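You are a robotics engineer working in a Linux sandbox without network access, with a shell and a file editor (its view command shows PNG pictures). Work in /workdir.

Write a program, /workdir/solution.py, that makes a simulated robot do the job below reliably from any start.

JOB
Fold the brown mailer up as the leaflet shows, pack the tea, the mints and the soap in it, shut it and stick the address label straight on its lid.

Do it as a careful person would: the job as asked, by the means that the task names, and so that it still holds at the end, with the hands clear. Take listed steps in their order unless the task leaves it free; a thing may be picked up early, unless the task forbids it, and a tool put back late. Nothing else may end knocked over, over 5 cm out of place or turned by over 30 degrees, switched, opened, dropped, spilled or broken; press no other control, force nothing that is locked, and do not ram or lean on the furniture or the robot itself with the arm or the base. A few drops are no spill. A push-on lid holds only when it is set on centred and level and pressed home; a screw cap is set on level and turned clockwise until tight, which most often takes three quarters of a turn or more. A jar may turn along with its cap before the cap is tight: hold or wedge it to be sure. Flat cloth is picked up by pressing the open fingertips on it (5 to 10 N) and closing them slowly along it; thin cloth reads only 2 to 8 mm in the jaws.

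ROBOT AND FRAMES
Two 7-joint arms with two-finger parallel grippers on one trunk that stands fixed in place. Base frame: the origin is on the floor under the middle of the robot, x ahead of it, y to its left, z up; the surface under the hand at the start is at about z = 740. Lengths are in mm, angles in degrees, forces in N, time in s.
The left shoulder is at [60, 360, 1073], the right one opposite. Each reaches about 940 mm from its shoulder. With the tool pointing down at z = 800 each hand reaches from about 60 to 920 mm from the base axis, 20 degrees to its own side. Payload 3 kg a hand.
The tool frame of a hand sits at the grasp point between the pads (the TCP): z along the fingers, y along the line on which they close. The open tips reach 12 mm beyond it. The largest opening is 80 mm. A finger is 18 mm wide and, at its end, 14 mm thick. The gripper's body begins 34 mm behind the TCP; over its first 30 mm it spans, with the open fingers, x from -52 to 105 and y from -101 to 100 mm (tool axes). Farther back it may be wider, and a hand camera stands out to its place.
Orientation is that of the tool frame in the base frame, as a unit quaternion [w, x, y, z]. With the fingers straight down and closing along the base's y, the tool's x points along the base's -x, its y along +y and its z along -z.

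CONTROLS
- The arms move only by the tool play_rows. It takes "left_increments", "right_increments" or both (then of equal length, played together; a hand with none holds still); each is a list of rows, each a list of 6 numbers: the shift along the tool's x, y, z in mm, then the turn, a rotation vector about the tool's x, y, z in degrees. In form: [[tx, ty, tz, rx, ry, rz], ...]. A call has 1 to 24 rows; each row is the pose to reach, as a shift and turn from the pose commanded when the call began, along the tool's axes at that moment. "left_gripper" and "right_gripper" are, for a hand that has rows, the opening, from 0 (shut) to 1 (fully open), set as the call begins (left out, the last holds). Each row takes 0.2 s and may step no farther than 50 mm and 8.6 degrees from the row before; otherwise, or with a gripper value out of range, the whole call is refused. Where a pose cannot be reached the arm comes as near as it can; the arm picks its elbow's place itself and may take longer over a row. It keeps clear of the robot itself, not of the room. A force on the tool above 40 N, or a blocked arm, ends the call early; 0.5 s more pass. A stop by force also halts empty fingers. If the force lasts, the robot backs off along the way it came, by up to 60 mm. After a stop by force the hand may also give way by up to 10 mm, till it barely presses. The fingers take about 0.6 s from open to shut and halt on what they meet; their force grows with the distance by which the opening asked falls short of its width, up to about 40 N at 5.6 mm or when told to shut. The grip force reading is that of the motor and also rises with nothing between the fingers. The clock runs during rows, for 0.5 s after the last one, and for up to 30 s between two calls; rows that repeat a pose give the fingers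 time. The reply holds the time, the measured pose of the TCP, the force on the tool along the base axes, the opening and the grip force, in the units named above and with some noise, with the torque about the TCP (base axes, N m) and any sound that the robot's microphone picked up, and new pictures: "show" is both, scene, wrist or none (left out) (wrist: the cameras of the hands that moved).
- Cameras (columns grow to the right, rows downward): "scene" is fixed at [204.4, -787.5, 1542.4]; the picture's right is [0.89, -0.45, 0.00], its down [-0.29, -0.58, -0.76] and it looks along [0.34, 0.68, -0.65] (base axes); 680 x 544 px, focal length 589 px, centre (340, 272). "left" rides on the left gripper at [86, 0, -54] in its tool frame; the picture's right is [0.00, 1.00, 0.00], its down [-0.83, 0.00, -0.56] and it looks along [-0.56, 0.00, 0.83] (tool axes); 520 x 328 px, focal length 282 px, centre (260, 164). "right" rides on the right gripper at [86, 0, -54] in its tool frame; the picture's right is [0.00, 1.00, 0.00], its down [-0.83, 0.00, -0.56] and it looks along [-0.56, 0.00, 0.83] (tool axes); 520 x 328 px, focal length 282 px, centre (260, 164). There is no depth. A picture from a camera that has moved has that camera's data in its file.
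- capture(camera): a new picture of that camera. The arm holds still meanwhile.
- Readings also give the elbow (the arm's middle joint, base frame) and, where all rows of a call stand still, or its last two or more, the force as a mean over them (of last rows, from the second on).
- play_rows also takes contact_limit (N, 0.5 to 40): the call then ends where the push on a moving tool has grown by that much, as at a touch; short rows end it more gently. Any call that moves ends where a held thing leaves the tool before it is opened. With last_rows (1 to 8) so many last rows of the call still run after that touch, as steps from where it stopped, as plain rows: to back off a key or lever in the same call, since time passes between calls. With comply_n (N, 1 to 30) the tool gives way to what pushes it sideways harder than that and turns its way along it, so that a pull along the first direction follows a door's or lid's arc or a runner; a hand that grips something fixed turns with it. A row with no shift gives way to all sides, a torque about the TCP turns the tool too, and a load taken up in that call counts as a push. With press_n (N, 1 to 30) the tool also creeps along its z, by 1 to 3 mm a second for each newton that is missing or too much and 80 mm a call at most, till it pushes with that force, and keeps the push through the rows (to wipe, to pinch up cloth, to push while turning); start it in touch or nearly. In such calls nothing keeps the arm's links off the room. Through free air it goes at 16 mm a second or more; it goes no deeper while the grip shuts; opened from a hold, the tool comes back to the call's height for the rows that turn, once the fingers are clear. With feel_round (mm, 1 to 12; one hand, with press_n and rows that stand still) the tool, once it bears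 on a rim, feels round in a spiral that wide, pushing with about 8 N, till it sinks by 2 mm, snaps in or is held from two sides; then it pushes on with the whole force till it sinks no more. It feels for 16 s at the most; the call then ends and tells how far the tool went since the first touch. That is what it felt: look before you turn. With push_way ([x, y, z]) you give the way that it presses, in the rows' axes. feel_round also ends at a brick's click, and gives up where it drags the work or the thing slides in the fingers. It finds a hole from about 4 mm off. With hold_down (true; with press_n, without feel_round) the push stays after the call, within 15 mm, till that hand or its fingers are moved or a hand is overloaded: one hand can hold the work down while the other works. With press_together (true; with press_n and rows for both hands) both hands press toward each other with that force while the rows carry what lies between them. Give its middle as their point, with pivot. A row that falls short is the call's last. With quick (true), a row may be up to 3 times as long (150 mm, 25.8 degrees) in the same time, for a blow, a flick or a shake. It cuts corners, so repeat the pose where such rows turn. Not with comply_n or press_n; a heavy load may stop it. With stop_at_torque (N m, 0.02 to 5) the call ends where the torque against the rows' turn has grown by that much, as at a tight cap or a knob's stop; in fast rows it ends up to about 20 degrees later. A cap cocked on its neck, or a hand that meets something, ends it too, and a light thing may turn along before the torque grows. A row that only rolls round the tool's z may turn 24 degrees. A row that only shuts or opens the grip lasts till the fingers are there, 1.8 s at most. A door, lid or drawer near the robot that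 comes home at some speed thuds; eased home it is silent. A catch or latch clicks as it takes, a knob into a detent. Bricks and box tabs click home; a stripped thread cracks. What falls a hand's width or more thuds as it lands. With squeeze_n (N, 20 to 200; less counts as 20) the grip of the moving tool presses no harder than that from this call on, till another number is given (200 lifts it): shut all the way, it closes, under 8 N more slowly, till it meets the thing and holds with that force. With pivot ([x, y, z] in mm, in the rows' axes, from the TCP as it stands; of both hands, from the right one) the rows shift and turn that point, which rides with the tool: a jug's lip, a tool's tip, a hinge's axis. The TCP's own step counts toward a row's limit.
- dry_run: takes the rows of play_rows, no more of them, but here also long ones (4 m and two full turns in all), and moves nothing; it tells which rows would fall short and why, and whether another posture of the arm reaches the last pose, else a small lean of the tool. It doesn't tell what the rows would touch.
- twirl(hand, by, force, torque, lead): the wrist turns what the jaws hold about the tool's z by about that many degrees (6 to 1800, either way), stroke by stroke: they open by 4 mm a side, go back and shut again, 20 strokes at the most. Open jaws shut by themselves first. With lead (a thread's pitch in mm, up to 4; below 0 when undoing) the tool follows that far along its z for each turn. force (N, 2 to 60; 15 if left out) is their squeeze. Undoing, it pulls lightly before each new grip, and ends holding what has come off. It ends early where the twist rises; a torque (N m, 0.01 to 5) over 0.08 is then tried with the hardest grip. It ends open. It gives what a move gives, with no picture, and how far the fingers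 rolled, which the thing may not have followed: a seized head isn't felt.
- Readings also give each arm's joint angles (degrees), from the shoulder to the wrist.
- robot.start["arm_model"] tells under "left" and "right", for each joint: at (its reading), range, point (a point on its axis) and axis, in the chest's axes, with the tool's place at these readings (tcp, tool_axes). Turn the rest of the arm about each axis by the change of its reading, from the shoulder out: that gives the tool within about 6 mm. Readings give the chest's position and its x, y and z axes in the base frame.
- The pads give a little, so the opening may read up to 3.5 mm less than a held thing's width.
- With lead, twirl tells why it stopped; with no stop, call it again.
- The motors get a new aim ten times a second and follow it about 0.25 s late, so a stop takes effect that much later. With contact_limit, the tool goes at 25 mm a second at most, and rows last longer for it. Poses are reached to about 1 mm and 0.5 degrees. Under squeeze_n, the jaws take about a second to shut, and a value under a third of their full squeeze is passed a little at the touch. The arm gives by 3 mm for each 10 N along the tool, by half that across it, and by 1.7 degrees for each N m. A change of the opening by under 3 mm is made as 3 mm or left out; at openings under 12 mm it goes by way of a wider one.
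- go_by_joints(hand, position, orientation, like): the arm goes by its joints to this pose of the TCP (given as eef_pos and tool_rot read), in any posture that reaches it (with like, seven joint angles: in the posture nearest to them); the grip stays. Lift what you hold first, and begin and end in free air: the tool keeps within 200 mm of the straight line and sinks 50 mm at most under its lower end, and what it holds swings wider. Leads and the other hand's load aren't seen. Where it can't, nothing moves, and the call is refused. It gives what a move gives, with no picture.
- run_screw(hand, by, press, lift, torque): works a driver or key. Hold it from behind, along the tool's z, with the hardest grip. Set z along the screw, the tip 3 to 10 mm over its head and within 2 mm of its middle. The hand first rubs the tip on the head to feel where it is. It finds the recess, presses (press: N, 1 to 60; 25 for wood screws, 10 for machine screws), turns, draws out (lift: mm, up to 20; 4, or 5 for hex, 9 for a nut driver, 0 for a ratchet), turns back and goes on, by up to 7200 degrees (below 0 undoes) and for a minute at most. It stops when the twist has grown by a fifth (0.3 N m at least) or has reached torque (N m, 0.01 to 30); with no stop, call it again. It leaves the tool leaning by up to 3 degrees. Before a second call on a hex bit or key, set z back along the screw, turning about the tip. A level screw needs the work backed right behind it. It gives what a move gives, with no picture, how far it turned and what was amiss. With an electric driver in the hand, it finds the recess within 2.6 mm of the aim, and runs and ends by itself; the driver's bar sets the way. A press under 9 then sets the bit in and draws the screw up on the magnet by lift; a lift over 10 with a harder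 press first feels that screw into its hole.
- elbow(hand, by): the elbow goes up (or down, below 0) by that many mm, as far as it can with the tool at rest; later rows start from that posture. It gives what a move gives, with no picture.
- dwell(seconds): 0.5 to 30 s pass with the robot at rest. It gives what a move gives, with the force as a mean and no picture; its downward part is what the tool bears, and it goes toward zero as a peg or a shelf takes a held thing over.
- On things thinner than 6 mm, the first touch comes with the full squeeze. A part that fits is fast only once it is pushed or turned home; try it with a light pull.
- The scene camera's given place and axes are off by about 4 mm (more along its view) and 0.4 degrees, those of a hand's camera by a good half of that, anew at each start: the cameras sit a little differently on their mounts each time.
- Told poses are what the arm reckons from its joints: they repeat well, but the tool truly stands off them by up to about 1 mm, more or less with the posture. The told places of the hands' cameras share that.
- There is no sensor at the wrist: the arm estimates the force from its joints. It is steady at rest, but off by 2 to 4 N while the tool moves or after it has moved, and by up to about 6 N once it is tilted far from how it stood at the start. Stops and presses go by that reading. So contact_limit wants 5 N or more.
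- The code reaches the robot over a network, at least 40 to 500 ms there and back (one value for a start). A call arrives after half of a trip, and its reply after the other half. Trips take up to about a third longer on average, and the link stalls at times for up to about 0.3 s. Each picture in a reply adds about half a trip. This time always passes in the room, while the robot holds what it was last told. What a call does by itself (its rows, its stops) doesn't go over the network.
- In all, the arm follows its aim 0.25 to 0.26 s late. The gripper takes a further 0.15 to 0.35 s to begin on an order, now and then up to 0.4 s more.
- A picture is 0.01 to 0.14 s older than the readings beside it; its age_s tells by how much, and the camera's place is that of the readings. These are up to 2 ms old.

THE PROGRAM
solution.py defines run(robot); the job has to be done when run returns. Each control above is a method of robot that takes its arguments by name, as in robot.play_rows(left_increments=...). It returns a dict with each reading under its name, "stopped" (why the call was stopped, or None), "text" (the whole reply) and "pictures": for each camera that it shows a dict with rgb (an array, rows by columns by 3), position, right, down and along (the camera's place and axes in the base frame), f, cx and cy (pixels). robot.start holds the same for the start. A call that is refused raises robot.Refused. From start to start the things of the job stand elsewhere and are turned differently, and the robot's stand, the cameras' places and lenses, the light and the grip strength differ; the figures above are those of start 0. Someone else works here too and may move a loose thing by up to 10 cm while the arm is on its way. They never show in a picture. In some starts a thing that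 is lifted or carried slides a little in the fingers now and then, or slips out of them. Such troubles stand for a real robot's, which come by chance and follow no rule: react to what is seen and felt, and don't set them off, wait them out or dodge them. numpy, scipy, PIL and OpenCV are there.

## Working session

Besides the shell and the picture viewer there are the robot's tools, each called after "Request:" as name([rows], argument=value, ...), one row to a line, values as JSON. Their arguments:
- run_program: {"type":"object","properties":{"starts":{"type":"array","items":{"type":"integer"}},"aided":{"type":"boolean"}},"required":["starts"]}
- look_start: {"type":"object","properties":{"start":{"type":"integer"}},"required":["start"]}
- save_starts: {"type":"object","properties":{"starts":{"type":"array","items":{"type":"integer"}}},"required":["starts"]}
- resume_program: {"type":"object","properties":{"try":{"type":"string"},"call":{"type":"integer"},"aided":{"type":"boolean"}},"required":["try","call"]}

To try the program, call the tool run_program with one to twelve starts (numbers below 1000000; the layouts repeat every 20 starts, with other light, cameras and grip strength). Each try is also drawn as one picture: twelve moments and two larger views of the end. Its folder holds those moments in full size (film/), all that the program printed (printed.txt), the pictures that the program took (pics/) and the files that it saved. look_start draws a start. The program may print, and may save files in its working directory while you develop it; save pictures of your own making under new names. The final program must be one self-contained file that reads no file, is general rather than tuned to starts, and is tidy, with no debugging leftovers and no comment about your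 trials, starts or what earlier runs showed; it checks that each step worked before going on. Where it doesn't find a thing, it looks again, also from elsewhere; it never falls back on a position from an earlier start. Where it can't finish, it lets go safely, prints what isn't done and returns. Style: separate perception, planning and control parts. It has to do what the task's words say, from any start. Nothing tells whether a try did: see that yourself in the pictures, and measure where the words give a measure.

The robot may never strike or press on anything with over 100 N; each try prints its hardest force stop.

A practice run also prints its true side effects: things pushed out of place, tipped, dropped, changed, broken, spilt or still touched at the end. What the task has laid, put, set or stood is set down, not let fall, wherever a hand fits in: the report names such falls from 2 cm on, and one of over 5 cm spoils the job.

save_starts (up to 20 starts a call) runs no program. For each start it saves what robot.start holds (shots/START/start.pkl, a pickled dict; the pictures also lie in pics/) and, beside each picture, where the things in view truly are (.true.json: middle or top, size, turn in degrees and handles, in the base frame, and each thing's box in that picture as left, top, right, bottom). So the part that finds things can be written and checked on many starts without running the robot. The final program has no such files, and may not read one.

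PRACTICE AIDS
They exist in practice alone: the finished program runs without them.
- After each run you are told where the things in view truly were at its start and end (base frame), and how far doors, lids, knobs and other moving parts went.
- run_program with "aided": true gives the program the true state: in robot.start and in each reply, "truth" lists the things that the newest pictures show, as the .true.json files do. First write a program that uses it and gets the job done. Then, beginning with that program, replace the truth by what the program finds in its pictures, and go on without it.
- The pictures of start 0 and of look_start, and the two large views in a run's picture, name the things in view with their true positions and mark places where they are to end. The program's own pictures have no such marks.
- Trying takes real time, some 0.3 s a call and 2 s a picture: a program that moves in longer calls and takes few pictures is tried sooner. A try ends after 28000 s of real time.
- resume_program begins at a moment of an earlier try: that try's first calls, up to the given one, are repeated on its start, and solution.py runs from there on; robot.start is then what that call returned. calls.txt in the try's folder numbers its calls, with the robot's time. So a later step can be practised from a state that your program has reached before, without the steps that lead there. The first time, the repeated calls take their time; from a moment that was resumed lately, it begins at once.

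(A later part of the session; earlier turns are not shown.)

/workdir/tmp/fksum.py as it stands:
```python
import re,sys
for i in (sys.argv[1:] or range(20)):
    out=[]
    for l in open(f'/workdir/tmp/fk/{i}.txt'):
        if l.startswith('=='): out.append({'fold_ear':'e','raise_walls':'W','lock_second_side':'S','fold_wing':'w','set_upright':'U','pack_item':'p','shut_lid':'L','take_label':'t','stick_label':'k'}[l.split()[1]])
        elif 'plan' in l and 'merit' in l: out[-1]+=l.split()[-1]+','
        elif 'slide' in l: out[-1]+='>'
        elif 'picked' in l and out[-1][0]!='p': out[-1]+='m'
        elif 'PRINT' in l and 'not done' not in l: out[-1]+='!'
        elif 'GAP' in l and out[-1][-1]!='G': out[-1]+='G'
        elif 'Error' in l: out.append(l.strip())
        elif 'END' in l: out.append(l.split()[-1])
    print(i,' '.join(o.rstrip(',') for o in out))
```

```bash
cd /workdir && wc -l src/*.py && python tmp/fksum.py && cat tmp/fkall.sh && ls tmp | head -100
```

```text
  127 src/10_geometry.py
  202 src/20_things.py
  310 src/30_perception.py
  120 src/40_arm.py
  271 src/50_moves.py
  216 src/60_placement.py
   86 src/65_acts.py
   92 src/70_control.py
  281 src/75_bench.py
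  311 src/80_job.py
 2016 total
0 e25 e25 e>25 e16 W14 S>18 wmmmmmmmm! wmmmmmmmm! wmmmmmmmm! real=16
1 e25 e25 em>16 e12 W12 S>14 w18 w>21 U21 p>19,15,15 p17,17 p25,25 L19 t17 k17 real=29
2 e11 e>25 e16 e14 W! W! W! real=19
3 e5 emm>25 e25 e12 W>! W! W! real=20
4 e25 em>23 e17 e13,! e13,! e13,! real=9
5 e23 e25 e14 e13 Wmmm! W>6 S>13 w13 w>14 U22 p22,! p>16,22,22 p25,25 p23,23 L16 t17 k17 real=37
6 e12 e10 em>24 e13 Wmmmmmmmm! Wmmmmmmmm! Wmmmmmmmm! real=55
7 e19 e25 e18 e>16 W16 S>20 w17 w11 U18 p>19,18,18 p25,25 p25,25 L19 t17,! t17,! t17,! real=16
8 e25 e25 e15 e>15 Wmm>9 S>m16 w9,G w>15 U19 p>15,25,25 p25,25 p22,22 L15 t! t! t! real=51
9 e25 e15 e>21 e13 W>9 S14 w16 w16 U10 p>15,19,19 p25,25 p19,19 L15 t17 k17 real=42
10 e17 e13 emmmmmmmm! emmmmmmmm! emmmmmmmm! real=35
11 e13,! e13,! e13,! real=1
12 em! e7 e>19 e25 e21 W>6 S>16 w17,! w>16 U23 p25 p25,25 p25,25 L>18 t17 k17 real=32
13 e17 e14 e12 e>17 Wm! W>9 S>14 w12 w11,G U16 p>18 p14,14 p23,23 L>19 t17 k17 real=52
14 e22 e19 e18 em>16 Wmm>11 S>15 w25 w25 U23 p>15,17,17 p25,25 p22,22 L15 t17 k17 real=37
15 e25 e16 e10 e>19 W14 S>20 w17 wm11 U18 p>18,25,25 p25,25,! p25 p25,25 L18,! L18,! L18,! real=15
16 e20 e14,!G e12 e>13 W>m15 S>16 w21 w>19 U15 p>20,25,25 p25,25 p25,25 L20 t17 k17 real=32
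17 e25 e20 e16 e>23 W12 S>20 w17 w11 U18 p>15,22,22 p25,25 p25,25 L15 t17 k17 real=17
18 e25 e23 e>25 e17 W>18 S>21 w25 w17 U23 p>20,16,16 p13,13 p15,15 L20 t17 k17 real=20
19 e25 e25 e>19 e11 W>m15 S>15 w19 w>21 U17 p>15,19,19 p16,16 p19,19 L15 t17 k17 real=38
#!/bin/bash
# runs the offline dry run on all layouts with a frozen copy of solution.py
cd /workdir; mkdir -p tmp/fk/lib; cp solution.py tmp/fk/lib/solution.py
echo ${@:-$(seq 0 19)} | tr ' ' '\n' | PYTHONPATH=/workdir/tmp/fk/lib:$PYTHONPATH OMP_NUM_THREADS=1 xargs -P2 -I{} sh -c 'nice python dev/fake2.py {} > tmp/fk/{}.txt 2>&1'
a.png
arm_old.py
b.png
body.py
body2.py
caps.py
col.py
dry2.pkl
e1.py
e2.py
e3.py
e4.py
e5.py
e6.py
e7.py
e8.py
e9.py
ed.py
fk
fkall.sh
fksum.py
gp.py
lay.py
lays.py
lib0.py
lib1.py
log.txt
maps.py
mont.py
moves.txt
o1
o2
p1.py
p2.py
rect.py
s1.py
sc0.png
sc12.png
sc18.png
sc6.png
sub.py
sv.py
t1.py
t10.py
t11.py
t12.py
t13.py
t2.py
t3.py
t4.py
t5.py
t6.py
t7.py
t8.py
t9.py
top.txt
truth.py
```

```bash
cd /workdir && cat src/40_arm.py src/60_placement.py
```

```text
# ======================================================================================
# Planning: the arms
# ======================================================================================

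# The right arm as (length, offset, quarter twists) of its links and tool; the left arm mirrors it.
LINKS = [(0, 333, 0), (0, 0, -1), (0, 316, 1), (82.5, 0, 1), (-82.5, 384, -1), (0, 0, 1), (88, 0, 1), (0, 207, 0)]
JOINT_SIGN = vec(1, 1, 1, -1, 1, -1, 1)
JOINT_ZERO = vec(0, 0, 0, 0, 0, 180, 45)
JOINT_LOW = vec(-120, -70, -130, 30, -164, -33, -209)
JOINT_HIGH = vec(130, 99, 130, 174, 164, 179, 119)
TOOL_TURN = 135
ARM_FOOT = vec(60, -360, 740)
SHOULDER = ARM_FOOT + (0, 0, 333)
MIRROR = np.diag([1.0, -1, 1, 1])
# Balls that cover an arm: link (7 is the tool), centre in the link's frame, radius.
BALLS = np.array(
    [(2, 0, 0, z, 62) for z in (-220, -145, -70)] + [(3, 0, 0, z, 62) for z in (-50, 50)]
    + [(1, 0, 0, z, 80) for z in (-65, 65)]
    + [(4, 0, 0, z, 60) for z in (-290, -215)] + [(4, 0, 82, z, 38) for z in (-160, -115, -70)]
    + [(4, 0, 75, 0, 62), (6, 40, 40, 82, 30)] + [(5, 0, 0, z, 52) for z in (-65, 5)]
    + [(6, 0, 0, z, 48) for z in (-40, 10, 60)]
    + [(7, 0, y, z, 27) for y in (-80, -40, 0, 40, 80) for z in (-58, -95)]
    + [(7, 90, 0, -63, 19), (7, 55, 0, -82, 12), (7, -36, 0, -63, 24)]
    + [(7, 0, side * y, z, 13) for side in SIDES for y, z in ((12, 1), (44, 1), (56, -22))], float)
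RADII = BALLS[:, 4]
UPPER_ARM, ON_LINKS, ON_HAND = BALLS[:, 0] < 4, BALLS[:, 0] < 6, BALLS[:, 0] == 7


def link_frames(joints):
    """Frames (3 x 4) of the right arm's links and tool, for any stack of postures."""
    angles = [*np.moveaxis(np.radians(JOINT_SIGN * joints + JOINT_ZERO), -1, 0)[..., None], math.radians(TOOL_TURN)]
    frames = np.empty((*joints.shape[:-1], 8, 3, 4))
    x, y, z, origin = *np.eye(3), ARM_FOOT
    for i, (length, offset, twist) in enumerate(LINKS):
        if twist:
            y, z = twist * z, -twist * y
        origin = origin + length * x + offset * z
        c, s = np.cos(angles[i]), np.sin(angles[i])
        x, y = c * x + s * y, c * y - s * x
        for column, values in enumerate((x, y, z, origin)):
            frames[..., i, :, column] = values
    return frames


def as_right(hand, poses):
    return poses if hand == 'right' else MIRROR @ poses @ MIRROR


def tool_pose(hand, joints):
    return as_right(hand, np.vstack([link_frames(joints)[7], (0, 0, 0, 1)]))


def arm_balls(hand, joints):
    frames = link_frames(joints)[..., BALLS[:, 0].astype(int), :, :]
    centres = np.einsum('...bij,bj->...bi', frames, lifted(BALLS[:, 1:4], 1))
    return centres if hand == 'right' else centres * (1, -1, 1)


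def ball_gaps(balls_a, balls_b, radii_a=RADII, radii_b=RADII):
    squares = (balls_a ** 2).sum(-1)[..., None] + (balls_b ** 2).sum(-1)[..., None, :]
    return np.sqrt(abs(squares - 2 * balls_a @ balls_b.swapaxes(-1, -2))) - radii_a[:, None] - radii_b


def postures_at(goals, spacing):
    """The right arm's postures at the tool's poses, for a row of angles of its last joint: (pose index, joints)."""
    def dot(a, b):
        return (a * b).sum(-1, keepdims=True)

    def shoulder_from_wrist(elbow):
        return 82.5 - 82.5 * np.cos(elbow) - 316 * np.sin(elbow), 82.5 * np.sin(elbow) - 316 * np.cos(elbow) - 384

    last = np.arange(JOINT_LOW[6] + spacing / 2, JOINT_HIGH[6], spacing) + JOINT_ZERO[6]
    q7, wrist_way, shoulder_way = np.array(list(itertools.product(np.radians(last), SIDES, SIDES))).T[..., None]
    tool_x, tool_y, tool_z, point = np.moveaxis(goals[:, None, :3], -1, 0)
    turn = q7 + math.radians(TOOL_TURN)
    x6, y6 = np.cos(turn) * tool_x - np.sin(turn) * tool_y, -tool_z
    reach = SHOULDER - point + 207 * tool_z + 88 * x6
    elbows = np.radians(np.linspace(-178, -28, 300))
    q4 = np.interp(np.sqrt(dot(reach, reach)), np.hypot(*shoulder_from_wrist(elbows)), elbows, np.nan, np.nan)
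    across, along = shoulder_from_wrist(q4)
    share = along / np.hypot(dot(reach, x6), dot(reach, y6))
    q6 = np.arctan2(dot(reach, x6), dot(reach, y6)) + wrist_way * np.arccos(np.where(abs(share) <= 1, share, np.nan))
    x5, y4 = np.cos(q6) * x6 - np.sin(q6) * y6, np.sin(q6) * x6 + np.cos(q6) * y6
    x4 = (reach - along * y4) / across
    q5 = np.arctan2(-dot(x5, np.cross(x4, y4)), dot(x5, x4))
    x3, z3 = np.cos(q4) * x4 - np.sin(q4) * y4, np.sin(q4) * x4 + np.cos(q4) * y4
    q1 = np.arctan2(shoulder_way * z3[..., 1:2], shoulder_way * z3[..., :1])
    q2 = shoulder_way * np.arccos(z3[..., 2:].clip(-1, 1))
    q3 = np.arctan2(shoulder_way * np.cross(z3, x3)[..., 2:], -shoulder_way * x3[..., 2:])
    angles = np.degrees(np.concatenate(np.broadcast_arrays(q1, q2, q3, q4, q5, q6, q7), -1))
    joints = JOINT_LOW + (JOINT_SIGN * (angles - JOINT_ZERO) - JOINT_LOW) % 360
    valid = (joints < JOINT_HIGH).all(-1)
    return np.nonzero(valid)[0], joints[valid]


def followed(joints, goals):
    """The postures that the right arm takes for nearby poses: it moves its joints as little as it can."""
    for _ in range(2):
        frames = link_frames(joints)
        tool, axes = frames[:, 7], frames[:, :7, :, 2] * JOINT_SIGN[:, None]
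        miss = np.c_[(goals[:, :3, 3] - tool[..., 3]) / 1000, np.cross(tool[..., :3], goals[:, :3, :3], axis=1).sum(2) / 2]
        effect = np.concatenate([np.cross(axes, tool[:, None, :, 3] - frames[:, :7, :, 3]) / 1000, axes], 2)
        change = effect @ np.linalg.solve(effect.swapaxes(1, 2) @ effect + 1e-6 * np.eye(6), miss[..., None])
        joints = joints + np.degrees(change[..., 0])
    return joints


def joint_tracks(hand, paths, spacing):
    """The ways in which an arm can follow each of the paths: (path index, joints along it, degrees to spare)."""
    paths = as_right(hand, paths)
    index, joints = postures_at(paths[:, 0], spacing)
    tracks = np.repeat(joints[:, None], paths.shape[1], 1)
    spare, alive = np.full(len(index), 25.0), np.arange(len(index))
    for k in range(paths.shape[1]):
        before = tracks[alive, max(k - 1, 0)]
        tracks[alive, k] = joints = followed(before, paths[index[alive], k])
        margins = np.c_[joints - JOINT_LOW, JOINT_HIGH - joints, 40 - 1.2 * abs(joints - before), spare[alive]]
        spare[alive] = margins.min(1)
        alive = alive[spare[alive] > 1]
    return index[alive], tracks[alive], spare[alive]
# ======================================================================================
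# Planning: which arm does what, in which posture, and where the mailer has to be for it
# ======================================================================================

AS_IS, FLIP = np.eye(4), pose(axes=rot_z(180))
EITHER = (AS_IS, FLIP)
PARKED = vec(-3, -23, 0, 134, 0, 69, -93)
# A merit is the least of a plan's margins, in degrees for joints and in steps of 2 mm for distances.
GOOD, BEARABLE = 9, 3


class Leg:
    """A hand's path, mirrored to a side and an end; the hand may be turned in itself by any of the turns.

    The other hand rests at the end of the leg before, or leaves from there, during all of this one or the given
    share of it. A grip is the pose in the mailer's frame at which the hand carries it along.
    """

    def __init__(self, path, side=1, end=1, turns=(AS_IS,), leave=(), shared=1.0, grip=None, at_feeder=False, origin=AS_IS):
        few = path[:1]
        for hand_pose in path[1:]:
            if len(spaced(few[-1], [hand_pose], 25, 7)) > 1 or hand_pose is path[-1]:
                few.append(hand_pose)
        work = few[:1] + spaced(few[0], few[1:], 50, 14)
        samples = np.unique(np.linspace(0, len(work) - 1, len(work) // 3 + 2).round().astype(int))
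        self.path = np.array(work + spaced(work[-1], leave, 80, 14))
        self.checked = np.r_[samples, len(work):len(self.path)]
        self.rest, self.shared, self.at_feeder = len(samples) - 1, math.ceil(shared * len(samples)), at_feeder
        self.before = origin @ np.diag([side, end, 1.0, 1])
        self.carried = np.eye(4)[None] if grip is None else self.before @ self.path[self.checked] @ np.linalg.inv(grip)
        self.afters = [turn @ np.diag([1, side * end, 1.0, 1]) for turn in turns]


# A leg as planned: the hand, its first posture, and what stands before and after each of the leg's poses.
Post = namedtuple('Post', 'hand joints before after')
# Legs that the hands take in turn to work on a subject; spots of the mailer that have to lie on the table;
# who may begin; points that the mailer passes on the way.
Act = namedtuple('Act', 'subject legs spots hands sweep', defaults=((), HANDS, np.zeros((0, 3))))
Option = namedtuple('Option', 'merit posts balls')
Plan = namedtuple('Plan', 'merit act posts')


def hand_balls(poses):
    return moved(poses, BALLS[ON_HAND, 1:4])


def arm_clearance(balls, room, feeder=True):
    """How clear an arm is of the room, the table and itself."""
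    rest = balls[..., ~UPPER_ARM & ~ON_HAND, :], RADII[~UPPER_ARM & ~ON_HAND]
    own = ball_gaps(balls[..., UPPER_ARM, :][..., :2, :], balls[..., ON_HAND, :], RADII[:2], RADII[ON_HAND])
    return np.min([(room.clearance(rest[0]) - rest[1]).min(-1), (rest[0][..., 2] - rest[1]).min(-1) - TABLE - 8,
                   (room.clearance(balls[..., ON_HAND, :], feeder) - RADII[ON_HAND]).min(-1), own.min((-1, -2))], 0)


def leg_options(leg, hand, frames, room, standing, spacing):
    """The ways to take a leg, best first, for each of the frames (a dict) that has any."""
    cases = [(key, after) for key in frames for after in leg.afters]
    paths = np.array([frames[key] @ leg.before @ leg.path @ after for key, after in cases])
    clear = (room.clearance(hand_balls(paths[:, leg.checked]), not leg.at_feeder) - RADII[ON_HAND]).min((1, 2))
    free = np.nonzero(clear > 2 * BEARABLE)[0]
    index, tracks, spare = joint_tracks(hand, paths[free], spacing)
    index, balls = free[index], arm_balls(hand, tracks[:, leg.checked])
    merits = np.minimum(spare, arm_clearance(balls, room, not leg.at_feeder).min(1) / 2)
    strain = abs(tracks[:, 0] - PARKED)[:, :6].max(1) / 60
    options = {}
    for i in np.argsort(strain - merits):
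        key, after = cases[index[i]]
        if merits[i] > BEARABLE and len(options.get(key, ())) < 40:
            gaps = ball_gaps(balls[i][:, ON_LINKS], moved(frames[key] @ leg.carried, standing), RADII[ON_LINKS], 0)
            merit = min(merits[i], gaps.min(initial=99) / 2)
            post = Post(hand, tracks[i, 0], leg.before, after)
            options.setdefault(key, []).append(Option(merit - strain[i] / 4, [post], balls[i]))
    return options


def chained(earlier, later, leg):
    """Each later option after the earlier one that suits it best. The hands themselves miss each other by their paths."""
    result = []
    for option in later:
        best = Option(BEARABLE, None, None)
        for before in earlier:
            if min(before.merit, option.merit) > best.merit:
                gaps = ball_gaps(option.balls[:leg.shared], before.balls[:, None])[..., ~np.outer(ON_HAND, ON_HAND)]
                merit = min(before.merit, option.merit, gaps.min() / 2)
                if merit > best.merit:
                    best = Option(merit, before.posts + option.posts, option.balls[leg.rest:])
        result += [best] if best.posts else []
    return sorted(result, key=lambda option: -option.merit)


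def best_plans(acts, shape, frames, room, spacing=20):
    """The best plan for each of the frames at which one of the acts can be done on a mailer of that shape."""
    outline = shape.outline_points(45) if shape else np.zeros((0, 3))
    plans = {}
    for act in acts:
        for first in act.hands:
            hands = [first, OTHER[first]] * len(act.legs)
            left = {key: frame for key, frame in frames.items() if plans.get(key, (0,))[0] < 2 * GOOD
                    and all(room.inland(moved(frame, (*spot, 0))) > 8 for spot in act.spots)}
            options = []
            for leg, hand in reversed(list(zip(act.legs, hands))):
                options.insert(0, leg_options(leg, hand, left, room, outline[outline[:, 2] > 30], spacing) if left else {})
                left = {key: left[key] for key in options[0]}
            for key in left:
                chain = [Option(99, [], arm_balls(OTHER[first], PARKED[None]))]
                for i, leg in enumerate(act.legs):
                    chain = chained(chain, options[i][key], leg)
                if chain and chain[0].merit > plans.get(key, (0,))[0]:
                    plans[key] = Plan(chain[0].merit, act, chain[0].posts)
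    return plans


def best_plan(acts, shape, frame, room):
    return best_plans(acts, shape, {0: frame}, room, 6).get(0)


def points_passed(plan, frame):
    """Centres and radii of balls that cover what the hands and the mailer pass through."""
    balls = [hand_balls(frame @ post.before @ leg.path @ post.after) for leg, post in zip(plan.act.legs, plan.posts)]
    return (np.vstack([np.vstack(balls).reshape(-1, 3), moved(frame, plan.act.sweep)]),
            np.r_[np.tile(RADII[ON_HAND], sum(map(len, balls))), np.zeros(len(plan.act.sweep))])


def free_places(name, taken, room):
    """Places for an item well clear of the points taken and of the other things, the most out of the way first."""
    place = room.items[name].place
    spots = lifted(CELLS[::6, ::6].reshape(-1, 2), TABLE + CARD)
    clear = np.min([room.inland(spots) + 40, room.clearance(spots) - 20,
                    ball_gaps(spots, taken, np.zeros(len(spots)), 0).min(1) + 20,
                    *[box_distance(spots, item.place, ITEM_SIZES[other]) + 25
                      for other, item in room.items.items() if other != name]], 0)
    spots = spots[clear > 110, :2]
    remoteness = np.minimum(abs(spots[:, 1]), 570) - 0.4 * np.linalg.norm(spots - place[:2], axis=1)
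    return [vec(*spot, place[2]) for spot in spots[np.argsort(-remoteness)[:60]]]


def way_between(hand, start, goal, other_joints, room, mailer_points, hanging=0):
    """Postures in a row from start to goal that keep the arm and what hangs from it clear, or None."""
    other = arm_balls(OTHER[hand], other_joints)
    shares = np.linspace(0, 1, 13)[:, None]
    middle = (start + goal) / 2
    vias = np.r_[[middle, PARKED], middle + np.random.default_rng(0).normal((0, -15, 0, 0, 0, 0, 0), 22, (250, 7))]
    vias = vias.clip(JOINT_LOW + 5, JOINT_HIGH - 5)
    best = (-15, None)
    for via in sorted(vias, key=lambda via: np.linalg.norm(via - middle)):
        track = np.r_[start + shares * (via - start), via + shares[1:] * (goal - via)]
        balls = arm_balls(hand, track)
        load = link_frames(track)[:, 7, None, :, 3] * (1, 1 if hand == 'right' else -1, 1)
        balls, radii = np.concatenate([balls, load], 1), np.r_[RADII, hanging]
        clear = np.min([arm_clearance(balls[:, :-1], room), room.clearance(load[:, 0]) - hanging,
                        ball_gaps(balls, other, radii).min((1, 2)), (balls[..., 2] - radii).min(1) - TABLE - 25,
                        ball_gaps(balls, mailer_points, radii, 0).min((1, 2), initial=99)], 0)
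        rising = 4 * np.arange(len(track))
        wanted = np.minimum(np.minimum(clear[0] + rising, clear[-1] + rising[::-1]) - 4, 35)
        best = max(best, ((clear - wanted).min(), [goal] if np.allclose(via, middle) else [via, goal]), key=lambda way: way[0])
        if best[0] >= 0:
            break
    return best[1]


class Floor:
    """The places to which the mailer, shaped as it is, can be slid, and the routes there."""

    AXES = np.arange(220, 781, 20.0), np.arange(-320, 401, 20.0), np.arange(-180, 180, 5.0)

    def __init__(self, mailer, room):
        self.start = mailer.place
        self.places = np.stack(np.meshgrid(*self.AXES, indexing='ij'), -1).reshape(-1, 3)
        outline = mailer.outline_points(40)
        free = room.clearance(lifted(CELLS.reshape(-1, 2), TABLE + CARD)).reshape(CELLS.shape[:2])
        shifts = lifted(self.places[::len(self.AXES[2]), :2], 0)[:, None]
        self.margins = np.stack([np.minimum(room.read(free, points).min(1), room.inland(points.mean(1)) / 2 - 20)
                                 for yaw in self.AXES[2] for points in [shifts + outline @ rot_z(yaw).T]], 1).ravel()
        toll = 1 + (np.maximum(25 - self.margins, 0) / 6) ** 2 + 200 * (self.margins < 0)
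        nodes = np.arange(len(self.places)).reshape([len(axis) for axis in self.AXES])
        padded = np.pad(np.pad(nodes, ((1, 1), (1, 1), (0, 0)), 'edge'), ((0, 0), (0, 0), (1, 1)), 'wrap')
        steps = np.array(list(itertools.product((-1, 0, 1), repeat=3)))
        neighbours = np.lib.stride_tricks.sliding_window_view(padded, (3, 3, 3)).reshape(-1, len(steps))
        weights = toll[neighbours] * np.linalg.norm(steps * (20, 20, 14), axis=1)
        graph = sparse.csr_matrix((weights.ravel(), neighbours.ravel(), np.arange(0, weights.size + 1, len(steps))))
        self.costs, self.came_from = sparse.csgraph.dijkstra(graph, indices=self.nearest(self.start), return_predecessors=True)

    def nearest(self, place):
        return int(np.linalg.norm(np.c_[self.places[:, :2] - place[:2], wrapped(self.places[:, 2] - place[2])], axis=1).argmin())

    def route(self, goal):
        nodes = [self.nearest(goal)]
        while self.came_from[nodes[-1]] >= 0:
            nodes.append(self.came_from[nodes[-1]])
        places = np.vstack([self.start, self.places[nodes[-2:0:-1]], goal])
        places[:, 2] = np.unwrap(places[:, 2], period=360)
        places[1:-1] = (places[:-2] + places[1:-1] + places[2:]) / 3
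        return list(places)

    def best_for(self, stages, needed, room):
        """The place that suits so many of the stages (acts, shape) as are needed, and as many later ones as it can."""
        usable = (self.margins > 12) & (self.costs < 4000) & (self.places[:, 2] % 10 == 0)
        usable &= (self.places[:, 0] + self.places[:, 1]) % 40 == 0
        nodes = sorted(np.nonzero(usable)[0], key=lambda node: self.costs[node])
        scores = {}
        for batch in np.split(nodes, [500, 1500, 3500]):
            merits = dict.fromkeys(batch, math.inf)
            for acts, shape in stages[:needed]:
                plans = best_plans(acts, shape, {node: frame_of(self.places[node]) for node in merits}, room)
                merits = {node: min(merits[node], plan.merit) for node, plan in plans.items()}
            scores.update({node: self.costs[node] + 150 * max(14 - merit, 0) for node, merit in merits.items()})
            if sum(merit > GOOD for merit in merits.values()) > 20:
                break
        if not scores:
            return self.best_for(stages, needed - 1, room) if needed > 1 else None
        frames = {node: frame_of(self.places[node]) for node in sorted(scores, key=scores.get)[:300]}
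        for acts, shape in stages[needed:]:
            plans = best_plans(acts, shape, frames, room)
            for node in frames:
                scores[node] += 50 * max(12 - plans[node].merit, 0) if node in plans else 600
        return self.places[min(frames, key=scores.get)]
```

```bash
cd /workdir && cat src/10_geometry.py src/20_things.py src/65_acts.py src/70_control.py
```

```text
"""Folds a mailer, packs three things in it, shuts it and sticks the address label on its lid.

The parts of the file, in order: geometry, models of the things, perception, planning (the arms,
the hands' paths, where to work), control, and the job. Lengths are in mm, angles in degrees and
forces in N. A pose is a 4 x 4 matrix; a place is (x, y, yaw) on the table.
"""
import contextlib
import copy
import itertools
import math
from collections import Counter, namedtuple

import cv2
import numpy as np
from scipy import sparse
from scipy.spatial.transform import Rotation

# ======================================================================================
# Geometry
# ======================================================================================

TABLE = 740.0
HANDS = ('left', 'right')
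OTHER = {'left': 'right', 'right': 'left'}
SIDES = (-1, 1)


def vec(*values):
    return np.array(values, float)


def cos_sin(angle):
    return math.cos(math.radians(angle)), math.sin(math.radians(angle))


def wrapped(angle, period=360):
    return (angle + period / 2) % period - period / 2


def rot_x(angle):
    c, s = cos_sin(angle)
    return np.array([[1, 0, 0], [0, c, -s], [0, s, c]])


def rot_y(angle):
    c, s = cos_sin(angle)
    return np.array([[c, 0, s], [0, 1, 0], [-s, 0, c]])


def rot_z(angle):
    c, s = cos_sin(angle)
    return np.array([[c, -s, 0], [s, c, 0], [0, 0, 1]])


def rot_vec(vector):
    return cv2.Rodrigues(np.radians(np.asarray(vector, float)))[0]


def turn_of(axes):
    return Rotation.from_matrix(axes).as_rotvec(degrees=True)


def pose(point=(0, 0, 0), axes=np.eye(3)):
    matrix = np.eye(4)
    matrix[:3, :3], matrix[:3, 3] = axes, point
    return matrix


def turned_about(point, axes):
    return pose(point - axes @ point, axes)


def frame_of(place):
    return pose((place[0], place[1], TABLE), rot_z(place[2]))


def place_of(frame):
    return vec(frame[0, 3], frame[1, 3], math.degrees(math.atan2(frame[1, 0], frame[0, 0])))


def distance_between(place, other):
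    """A degree of yaw counts as 2 mm."""
    return math.hypot(*(place[:2] - other[:2]), 2 * wrapped(place[2] - other[2]))


def moved(frame, points):
    """The points in the parent frame; with a stack of frames, once for each."""
    shift = frame[..., None, :3, 3] if frame.ndim > 2 else frame[:3, 3]
    return np.asarray(points, float) @ frame[..., :3, :3].swapaxes(-1, -2) + shift


def mirrored(hand_pose, side, end=1):
    return np.diag([side, end, 1.0, 1]) @ hand_pose @ np.diag([1, side * end, 1.0, 1])


def raised(hand_pose, by):
    return pose((0, 0, by)) @ hand_pose


def backed(hand_pose, by):
    return hand_pose @ pose((0, 0, -by))


def spaced(start, poses, step, turn):
    """The poses after start, with more put between them so that no step or turn is longer than given."""
    result = []
    for goal in poses:
        shift, swing = goal[:3, 3] - start[:3, 3], turn_of(start[:3, :3].T @ goal[:3, :3])
        count = max(1, math.ceil(np.linalg.norm(shift) / step), math.ceil(np.linalg.norm(swing) / turn))
        result += [pose(start[:3, 3] + shift * i / count, start[:3, :3] @ rot_vec(swing * i / count))
                   for i in range(1, count + 1)]
        start = goal
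    return result


def from_table(table, key):
    """The row of a table at the given value of its first column, without that column."""
    columns = np.array(table, float).T
    return [np.interp(key, columns[0], column) for column in columns[1:]]


def box_distance(points, place, size):
    """Distance of points from a box that stands on the table; below 0 inside it."""
    local = moved(np.linalg.inv(frame_of(place)), points)
    beyond = np.stack([abs(local[..., 0]) - size[0] / 2, abs(local[..., 1]) - size[1] / 2,
                       local[..., 2] - size[2]], -1)
    return np.linalg.norm(np.maximum(beyond, 0), axis=-1) + np.minimum(beyond.max(-1), 0)
# ======================================================================================
# Models of the things
# ======================================================================================

# A flat slab; all but the first of a thing hang on a parent by a hinge (point, direction).
Part = namedtuple('Part', 'outline low high colour parent hinge', defaults=(None, None))

# The mailer's frame: origin under the middle of the base, x along it, y toward the lid.
CARD = 3.0
MID = CARD / 2
HALF_DEPTH = 61.5
WALL_HEIGHT = 65.1
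LID_LENGTH = 119.5
SIDE_HINGE = 103.2
EAR_HINGE, EAR_LENGTH = 99.9, 57.6
WING_HINGE, WING_LENGTH = 92.0, 56.0
LID_HINGE = HALF_DEPTH + WALL_HEIGHT
TUCK_HINGE = LID_HINGE + LID_LENGTH
EARS = [('ear', side, end) for end in SIDES for side in SIDES]
FLAPS = EARS + [('wing', side) for side in SIDES]

ITEM_SIZES = {'tea': (72, 46, 21), 'mints': (62, 42, 18), 'soap': (70, 48, 21)}
FEEDER_SIZE = (120, 118, 75)
LABEL_SIZE = (62, 85)
LABEL_AHEAD = 42.0
LEAFLET_HEIGHT, LEAFLET_SLOPE = 270, 0.34

CELL = 5.0
CELLS = np.stack(np.meshgrid(np.arange(0, 1250, CELL), np.arange(-900, 900, CELL), indexing='ij'), -1)


def rectangle(x0, x1, y0, y1):
    return np.array([(x0, y0), (x1, y0), (x1, y1), (x0, y1)], float)


def centred(size, y=0):
    return rectangle(-size[0] / 2, size[0] / 2, y - size[1] / 2, y + size[1] / 2)


def mailer_parts():
    def panel(outline, parent=None, hinge=None):
        return Part(np.array(outline, float), 0, CARD, 'card', parent, hinge)

    def both_halves(half):
        return half + [(-x, y) for x, y in reversed(half)]

    parts = {
        'base': panel(centred((2 * SIDE_HINGE, 2 * HALF_DEPTH))),
        'front': panel(both_halves([(5, -118), (10, -126.7), (100, -126.7), (100, -HALF_DEPTH)]),
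                       'base', ((0, -HALF_DEPTH), (-1, 0))),
        'back': panel(rectangle(-100, 100, HALF_DEPTH, LID_HINGE), 'base', ((0, HALF_DEPTH), (1, 0))),
        'lid': panel(rectangle(-WING_HINGE, WING_HINGE, LID_HINGE, TUCK_HINGE), 'back', ((0, LID_HINGE), (1, 0))),
        'tuck': panel(both_halves([(87.3, TUCK_HINGE), (87.3, 285), (82, 298), (68, 304)]),
                      'lid', ((0, TUCK_HINGE), (1, 0))),
    }
    ear = [(EAR_HINGE, 65), (154, 65), (157.5, 68.5), (157.5, 109), (133, 123), (EAR_HINGE, 125)]
    lining = [(238.3, 21), (241, 23), (241, 42), (238.3, 44), (238.3, 56.3), (175, 59)]
    wing = [(WING_HINGE, 129.5), (100, 129.5), (112, 135), (125, 146), (137, 161), (148, 179), (148, 220),
            (WING_HINGE, 239)]
    for side in SIDES:
        def flap(outline, parent, hinge_x):
            return panel(np.array(outline) * (side, 1), parent, ((side * hinge_x, 0), (0, -side)))

        parts['ear', side, -1] = flap(np.array(ear) * (1, -1), 'front', EAR_HINGE)
        parts['ear', side, 1] = flap(ear, 'back', EAR_HINGE)
        parts['wall', side] = flap(rectangle(SIDE_HINGE, 168.3, -63, 63), 'base', SIDE_HINGE)
        parts['rim', side] = flap(rectangle(168.3, 175, -59.3, 59.3), ('wall', side), 168.3)
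        parts['lining', side] = flap(lining + [(x, -y) for x, y in reversed(lining)], ('rim', side), 175)
        parts['wing', side] = flap(wing, 'lid', WING_HINGE)
    return parts


class Thing:
    """Slabs that stand at a place on the table, with the angles of the hinges between them."""

    def __init__(self, parts, place=None):
        self.parts, self.place = parts, place
        self.angles = {}
        self.lies_on = next(iter(parts))

    @property
    def frame(self):
        return frame_of(self.place)

    def like(self, place=None, angles=(), lies_on=None):
        other = copy.copy(self)
        other.place = self.place if place is None else np.array(place, float)
        other.angles = {**self.angles, **dict(angles)}
        other.lies_on = lies_on or self.lies_on
        return other

    def local_frames(self):
        frames = {}
        for name, part in self.parts.items():
            frames[name] = np.eye(4) if part.parent is None else frames[part.parent]
            if self.angles.get(name):
                point, direction = part.hinge
                frames[name] = frames[name] @ turned_about(vec(*point, MID), rot_vec(vec(*direction, 0) * self.angles[name]))
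        level = np.linalg.inv(frames[self.lies_on])
        return {name: level @ frame for name, frame in frames.items()}

    def frames(self):
        frame = self.frame
        return {name: frame @ local for name, local in self.local_frames().items()}

    def outline_points(self, spacing=20):
        """Points along the edges of all slabs, in the thing's own frame."""
        frames = self.local_frames()
        return np.vstack([moved(frames[name], lifted(along_outline(part.outline, spacing)[0], part.high))
                          for name, part in self.parts.items()])


class Mailer(Thing):
    def angle(self, hinge):
        return self.angles.get(hinge, 0)

    def stands(self, flap):
        return self.angle(flap) > 78

    def locked(self, side):
        return all(self.angle(hinge) == angle for hinge, angle in side_locked(side).items())

    @property
    def boxed(self):
        return self.lies_on == 'base' and all(map(self.locked, SIDES))

    @property
    def shut(self):
        return self.angle('lid') > 86


def side_locked(side):
    return {('wall', side): 90, ('rim', side): 80, ('lining', side): 99.5}


def lifted(points, height):
    return np.c_[points, np.full(len(points), float(height))]


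def along_outline(outline, spacing):
    """Points along a polygon, and its direction at each."""
    points, directions = [], []
    for a, b in zip(outline, np.roll(outline, -1, 0)):
        length = np.linalg.norm(b - a)
        count = max(1, round(length / spacing))
        points += [a + (b - a) * (i + 0.5) / count for i in range(count)]
        directions += [(b - a) / length] * count
    return np.array(points), np.array(directions)


def new_item(name):
    """Its slab is the coloured part, within the pale rim."""
    return Thing({name: Part(centred(vec(*ITEM_SIZES[name]) - 2), 0, ITEM_SIZES[name][2], name)})


def new_feeder():
    top = FEEDER_SIZE[2]
    return Thing({'feeder': Part(centred(FEEDER_SIZE), 0, top, 'dark'),
                  'label': Part(centred(LABEL_SIZE, -LABEL_AHEAD), top, top, 'white')})


def new_label(height):
    return Thing({'label': Part(centred(LABEL_SIZE), height, height, 'white')})


class Room:
    """The table, and what stands on it beside the mailer. The two masks lie over CELLS."""

    def __init__(self, table, leaflet):
        def distances(mask):
            return cv2.distanceTransform(np.pad(mask, 1).astype(np.uint8), cv2.DIST_L2, 5)[1:-1, 1:-1] * CELL

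        self.inland_map = distances(table) - distances(~table)
        self.leaflet_map = distances(~leaflet) - distances(leaflet)
        self.feeder, self.items = None, {}

    @staticmethod
    def read(image, points):
        index = ((points[..., :2] - CELLS[0, 0]) / CELL + 0.5).astype(int).clip(0, np.array(image.shape) - 1)
        return image[index[..., 0], index[..., 1]]

    def inland(self, points):
        """How far the points are from the table's edge; below 0 beyond it."""
        return self.read(self.inland_map, points)

    def clearance(self, points, feeder=True):
        """Distance of the points from the leaflet, the feeder and the robot's stand."""
        height = points[..., 2] - TABLE
        under_slope = points - height[..., None] * vec(LEAFLET_SLOPE, 0, 0)
        distances = [np.maximum(self.read(self.leaflet_map, under_slope), height - LEAFLET_HEIGHT),
                     np.maximum(np.hypot(points[..., 0] - 60, abs(points[..., 1]) - 360) - 85, height - 420),
                     np.maximum(points[..., 0] - 150, height - 10)]
        if feeder and self.feeder:
            distances.append(box_distance(points, self.feeder.place, FEEDER_SIZE))
            distances.append(box_distance(points, place_of(self.feeder.frame @ pose((0, -LABEL_AHEAD, 0))),
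                                          (*LABEL_SIZE, FEEDER_SIZE[2])))
        return np.min(distances, 0)

    def items_near(self, points, radii=0):
        """For each item still on the table, its least distance from each set of points."""
        return {name: (box_distance(points, item.place, ITEM_SIZES[name]) - radii).min(-1)
                for name, item in self.items.items()}
ON_BACK_SPOTS = [(-90, HALF_DEPTH), (90, HALF_DEPTH), (0, 150)]
UPRIGHT_SPOTS = [(x, y) for x in (-100, 100) for y in (-90, 60)]
C_SHAPE = MAILER.like(angles={**dict.fromkeys(EARS, 90), 'back': SQUARE, 'front': SQUARE}, lies_on='back')


def ear_acts(*ears):
    work = from_above(EAR_START, 170) + ear_lift(-3, 0) + EAR_RELEASE + EAR_OVER + [raised(EAR_OVER[-1], 100)]
    return [Act(ear, [Leg(from_above(BASE_HOLD, 170), *ear[1:]), Leg(work, *ear[1:])],
                [(ear[1] * 170, ear[2] * 92), (ear[1] * -52, 0)]) for ear in ears]


def side_leg(side):
    return Leg(from_above(SIDE_START, 90) + SIDE_FOLD + [twisted(twist) for twist in TWISTS] + SIDE_LEAVE, side)


def side_sweep(side):
    return np.array([(side * (SIDE_HINGE + radius * c), HALF_DEPTH + radius * s, CARD)
                     for radius in (50, 95, 140) for c, s in map(cos_sin, range(-10, 91, 10))])


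def swing_acts(least=(0, 0)):
    held, free = swing_held(least), swing_free(least)
    return [Act(side, [Leg(from_above(BACK_HOLD, 110), side, leave=BACK_LEAVE),
                       Leg([raised(held[0], 150)] + held + free, side, leave=swing_leave(free[-1]), shared=0.55),
                       Leg(from_above(ROOF_HOLD, 90), side, turns=EITHER), side_leg(side)],
                ON_BACK_SPOTS, sweep=side_sweep(side)) for side in SIDES]


def side_acts(*sides):
    return [Act(side, [Leg(from_above(RIDGE_HOLD, 90), side, turns=EITHER), side_leg(side)],
                ON_BACK_SPOTS, sweep=side_sweep(side)) for side in sides]


def wing_acts(*sides):
    work = from_above(WING_START, 170) + WING_LIFT + WING_RELEASE + WING_OVER + [raised(WING_OVER[-1], 130)]
    return [Act(side, [Leg(from_above(RIDGE_HOLD, 90) + RIDGE_TILT, side, turns=EITHER), Leg(work, side)],
                ON_BACK_SPOTS + [(0, 195)]) for side in sides]


def upright_acts():
    way = from_above(backed(WALL_PINCH, 45), 110) + [WALL_PINCH] + UPRIGHTING + [backed(UPRIGHTING[-1], 70)]
    return [Act(side, [Leg(way, side)], [(x, UPRIGHT_SHIFT + y) for x in (-100, 100) for y in (-55, 55)]) for side in SIDES]


def slide_acts(mailer, route, hands):
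    moves = np.linalg.inv(mailer.frame) @ np.array([frame_of(place) for place in route])
    sweep = moved(moves, mailer.outline_points(25)).reshape(-1, 3)
    return [Act((list(moves @ hold), opening), [Leg([backed(hold, 110), *moves @ hold, backed(moves[-1] @ hold, 110)], grip=hold)],
                hands=hands, sweep=sweep) for hold, opening in holds(mailer)]


def plan_slide(mailer, goal, room, hands):
    """A plan that slides the mailer as far toward the goal as one hold allows, or None."""
    route = Floor(mailer, room).route(goal)
    for count in sorted({math.ceil(share * len(route)) for share in (1, 0.8, 0.6, 0.45, 0.3, 0.2)} - {1}, reverse=True):
        plan = best_plan(slide_acts(mailer, route[:count], hands), mailer, mailer.frame, room)
        if plan:
            return plan
    return None


def grasp_acts(name, hands):
    return [Act(name, [Leg(from_above(item_grasp(name), ITEM_HOVER), way, way)], hands=hands) for way in SIDES]


def release_acts(name, hands):
    return [Act(name, [Leg(item_way_in(name))], UPRIGHT_SPOTS, hands)]


def shut_acts():
    work = [raised(TUCK_BEND[0], 60)] + TUCK_BEND + [backed(TUCK_BEND[-1], 45)] + TUCK_IN + LID_DOWN
    return [Act('lid', [Leg(BACKSTOP_WAY), Leg(work + [raised(LID_DOWN[-1], 70)], turns=EITHER)], UPRIGHT_SPOTS)]


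def label_picks(room):
    """A plan for each hand and each way round in which it can take the label."""
    plans = [best_plan([Act(lean, [Leg(label_pick(lean) + label_peel(lean), turns=(flip,), at_feeder=True)], hands=(hand,))],
                       None, room.feeder.frame, room) for hand in HANDS for flip in EITHER for lean in PICK_LEANS]
    plans = sorted(filter(None, plans), key=lambda plan: (plan.merit < GOOD, -plan.act.subject))
    return list({(plan.posts[0].hand, plan.posts[0].after[0, 0]): plan for plan in reversed(plans)}.values())


def label_acts(picks):
    return [Act(pick, [Leg(label_laying(), way, way, (pick.posts[0].after,), origin=LABEL_PLACE),
                       Leg(LABEL_PRESS_WAY, way, way, origin=LABEL_PLACE)],
                UPRIGHT_SPOTS, (pick.posts[0].hand,)) for pick in picks for way in SIDES]
# ======================================================================================
# Control
# ======================================================================================

class Setback(Exception):
    """A step did not go as planned."""


class Arms:
    """The two arms. aims holds the poses that they were last told."""

    def __init__(self, robot):
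        self.robot, self.reply = robot, robot.start
        self.aims = {hand: self.pose(hand) for hand in HANDS}
        self.clicks, self.last_moved = 0, HANDS[0]

    def pose(self, hand):
        w, x, y, z = self.reply[hand + '_tool_rot']
        return pose(self.reply[hand + '_eef_pos'], Rotation.from_quat((x, y, z, w)).as_matrix())

    def joints(self, hand):
        return vec(*self.reply[hand + '_joint angles'])

    def opening(self, hand):
        return self.reply[hand + '_grip_width']

    def give(self, hand):
        """How far the hand is pushed off its aim."""
        return self.pose(hand)[:3, 3] - self.aims[hand][:3, 3]

    def play(self, hand, rows, opening, options):
        """One call of rows; tells why it ended early, if it did."""
        shifts = np.linalg.inv(self.aims[hand]) @ np.array(rows)
        arguments = {hand + '_increments': [[*map(float, shift[:3, 3]), *map(float, turn_of(shift[:3, :3]))] for shift in shifts]}
        if opening is not None:
            arguments[hand + '_gripper'] = min(float(opening) / 80, 1)
        if 'press_n' in options:
            arguments['push_way'] = [float(-value) for value in self.aims[hand][2, :3]]
        self.reply, self.last_moved = self.robot.play_rows(**arguments, **options), hand
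        lines = self.reply['text'].splitlines()
        self.clicks += sum(line.count('click') for line in lines if line.startswith('heard'))
        trouble = self.reply['stopped'] or next((line for line in lines if 'out of reach' in line), None)
        self.aims[hand] = self.pose(hand) if trouble else rows[-1]
        if self.reply['stopped'] and OTHER[hand] in self.reply['stopped']:
            self.aims[OTHER[hand]] = self.pose(OTHER[hand])
        return trouble

    def follow(self, hand, poses, opening=None, step=45, turn=8, carrying=False, **options):
        """Takes the hand through the poses, in rows of at most this step and turn."""
        rows = spaced(self.aims[hand], poses, step, turn)
        for _ in range(len(rows) // 24 + 4):
            batch = rows[:24]
            trouble = self.play(hand, batch, opening, options)
            if trouble and (carrying or 'held thing' not in trouble):
                raise Setback(trouble)
            if trouble:
                reached = np.argmin([np.linalg.norm((row - self.aims[hand]) * (150, 150, 150, 1)) for row in batch])
                rows = spaced(self.aims[hand], rows[reached:], step, turn)
            else:
                rows = rows[24:]
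            if not rows:
                return
        raise Setback('the hand keeps stopping')

    def withdraw(self, hand, letting_go):
        """Backs out along the fingers and rises."""
        if self.pose(hand)[2, 3] < TABLE + 230:
            if letting_go:
                self.follow(hand, [self.aims[hand]] * 3, self.opening(hand) + 12, squeeze_n=200)
            out = backed(self.aims[hand], 60)
            for goal in (out, raised(out, max(TABLE + 230 - out[2, 3], 0))):
                with contextlib.suppress(Setback):
                    self.follow(hand, [goal], step=20)

    def swing_to(self, hand, goal, splits=3):
        """Goes by the joints to a posture, in strokes short enough to keep to the straight way between them."""
        start = self.joints(hand)
        strokes = math.ceil((abs(goal - start) / (70, 70, 70, 70, 110, 110, 220)).max())
        for joints in np.linspace(start, goal, strokes + 1)[1:]:
            target = tool_pose(hand, joints)
            x, y, z, w = map(float, Rotation.from_matrix(target[:3, :3]).as_quat())
            try:
                self.reply = self.robot.go_by_joints(hand=hand, position=target[:3, 3].tolist(), orientation=[w, x, y, z],
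                                                     like=joints.tolist())
            except self.robot.Refused as refusal:
                if not splits:
                    raise Setback(str(refusal)) from None
                self.swing_to(hand, (self.joints(hand) + joints) / 2, splits - 1)
                self.swing_to(hand, joints, splits - 1)
            self.aims[hand] = self.pose(hand)
            if self.reply['stopped']:
                raise Setback(self.reply['stopped'])
```

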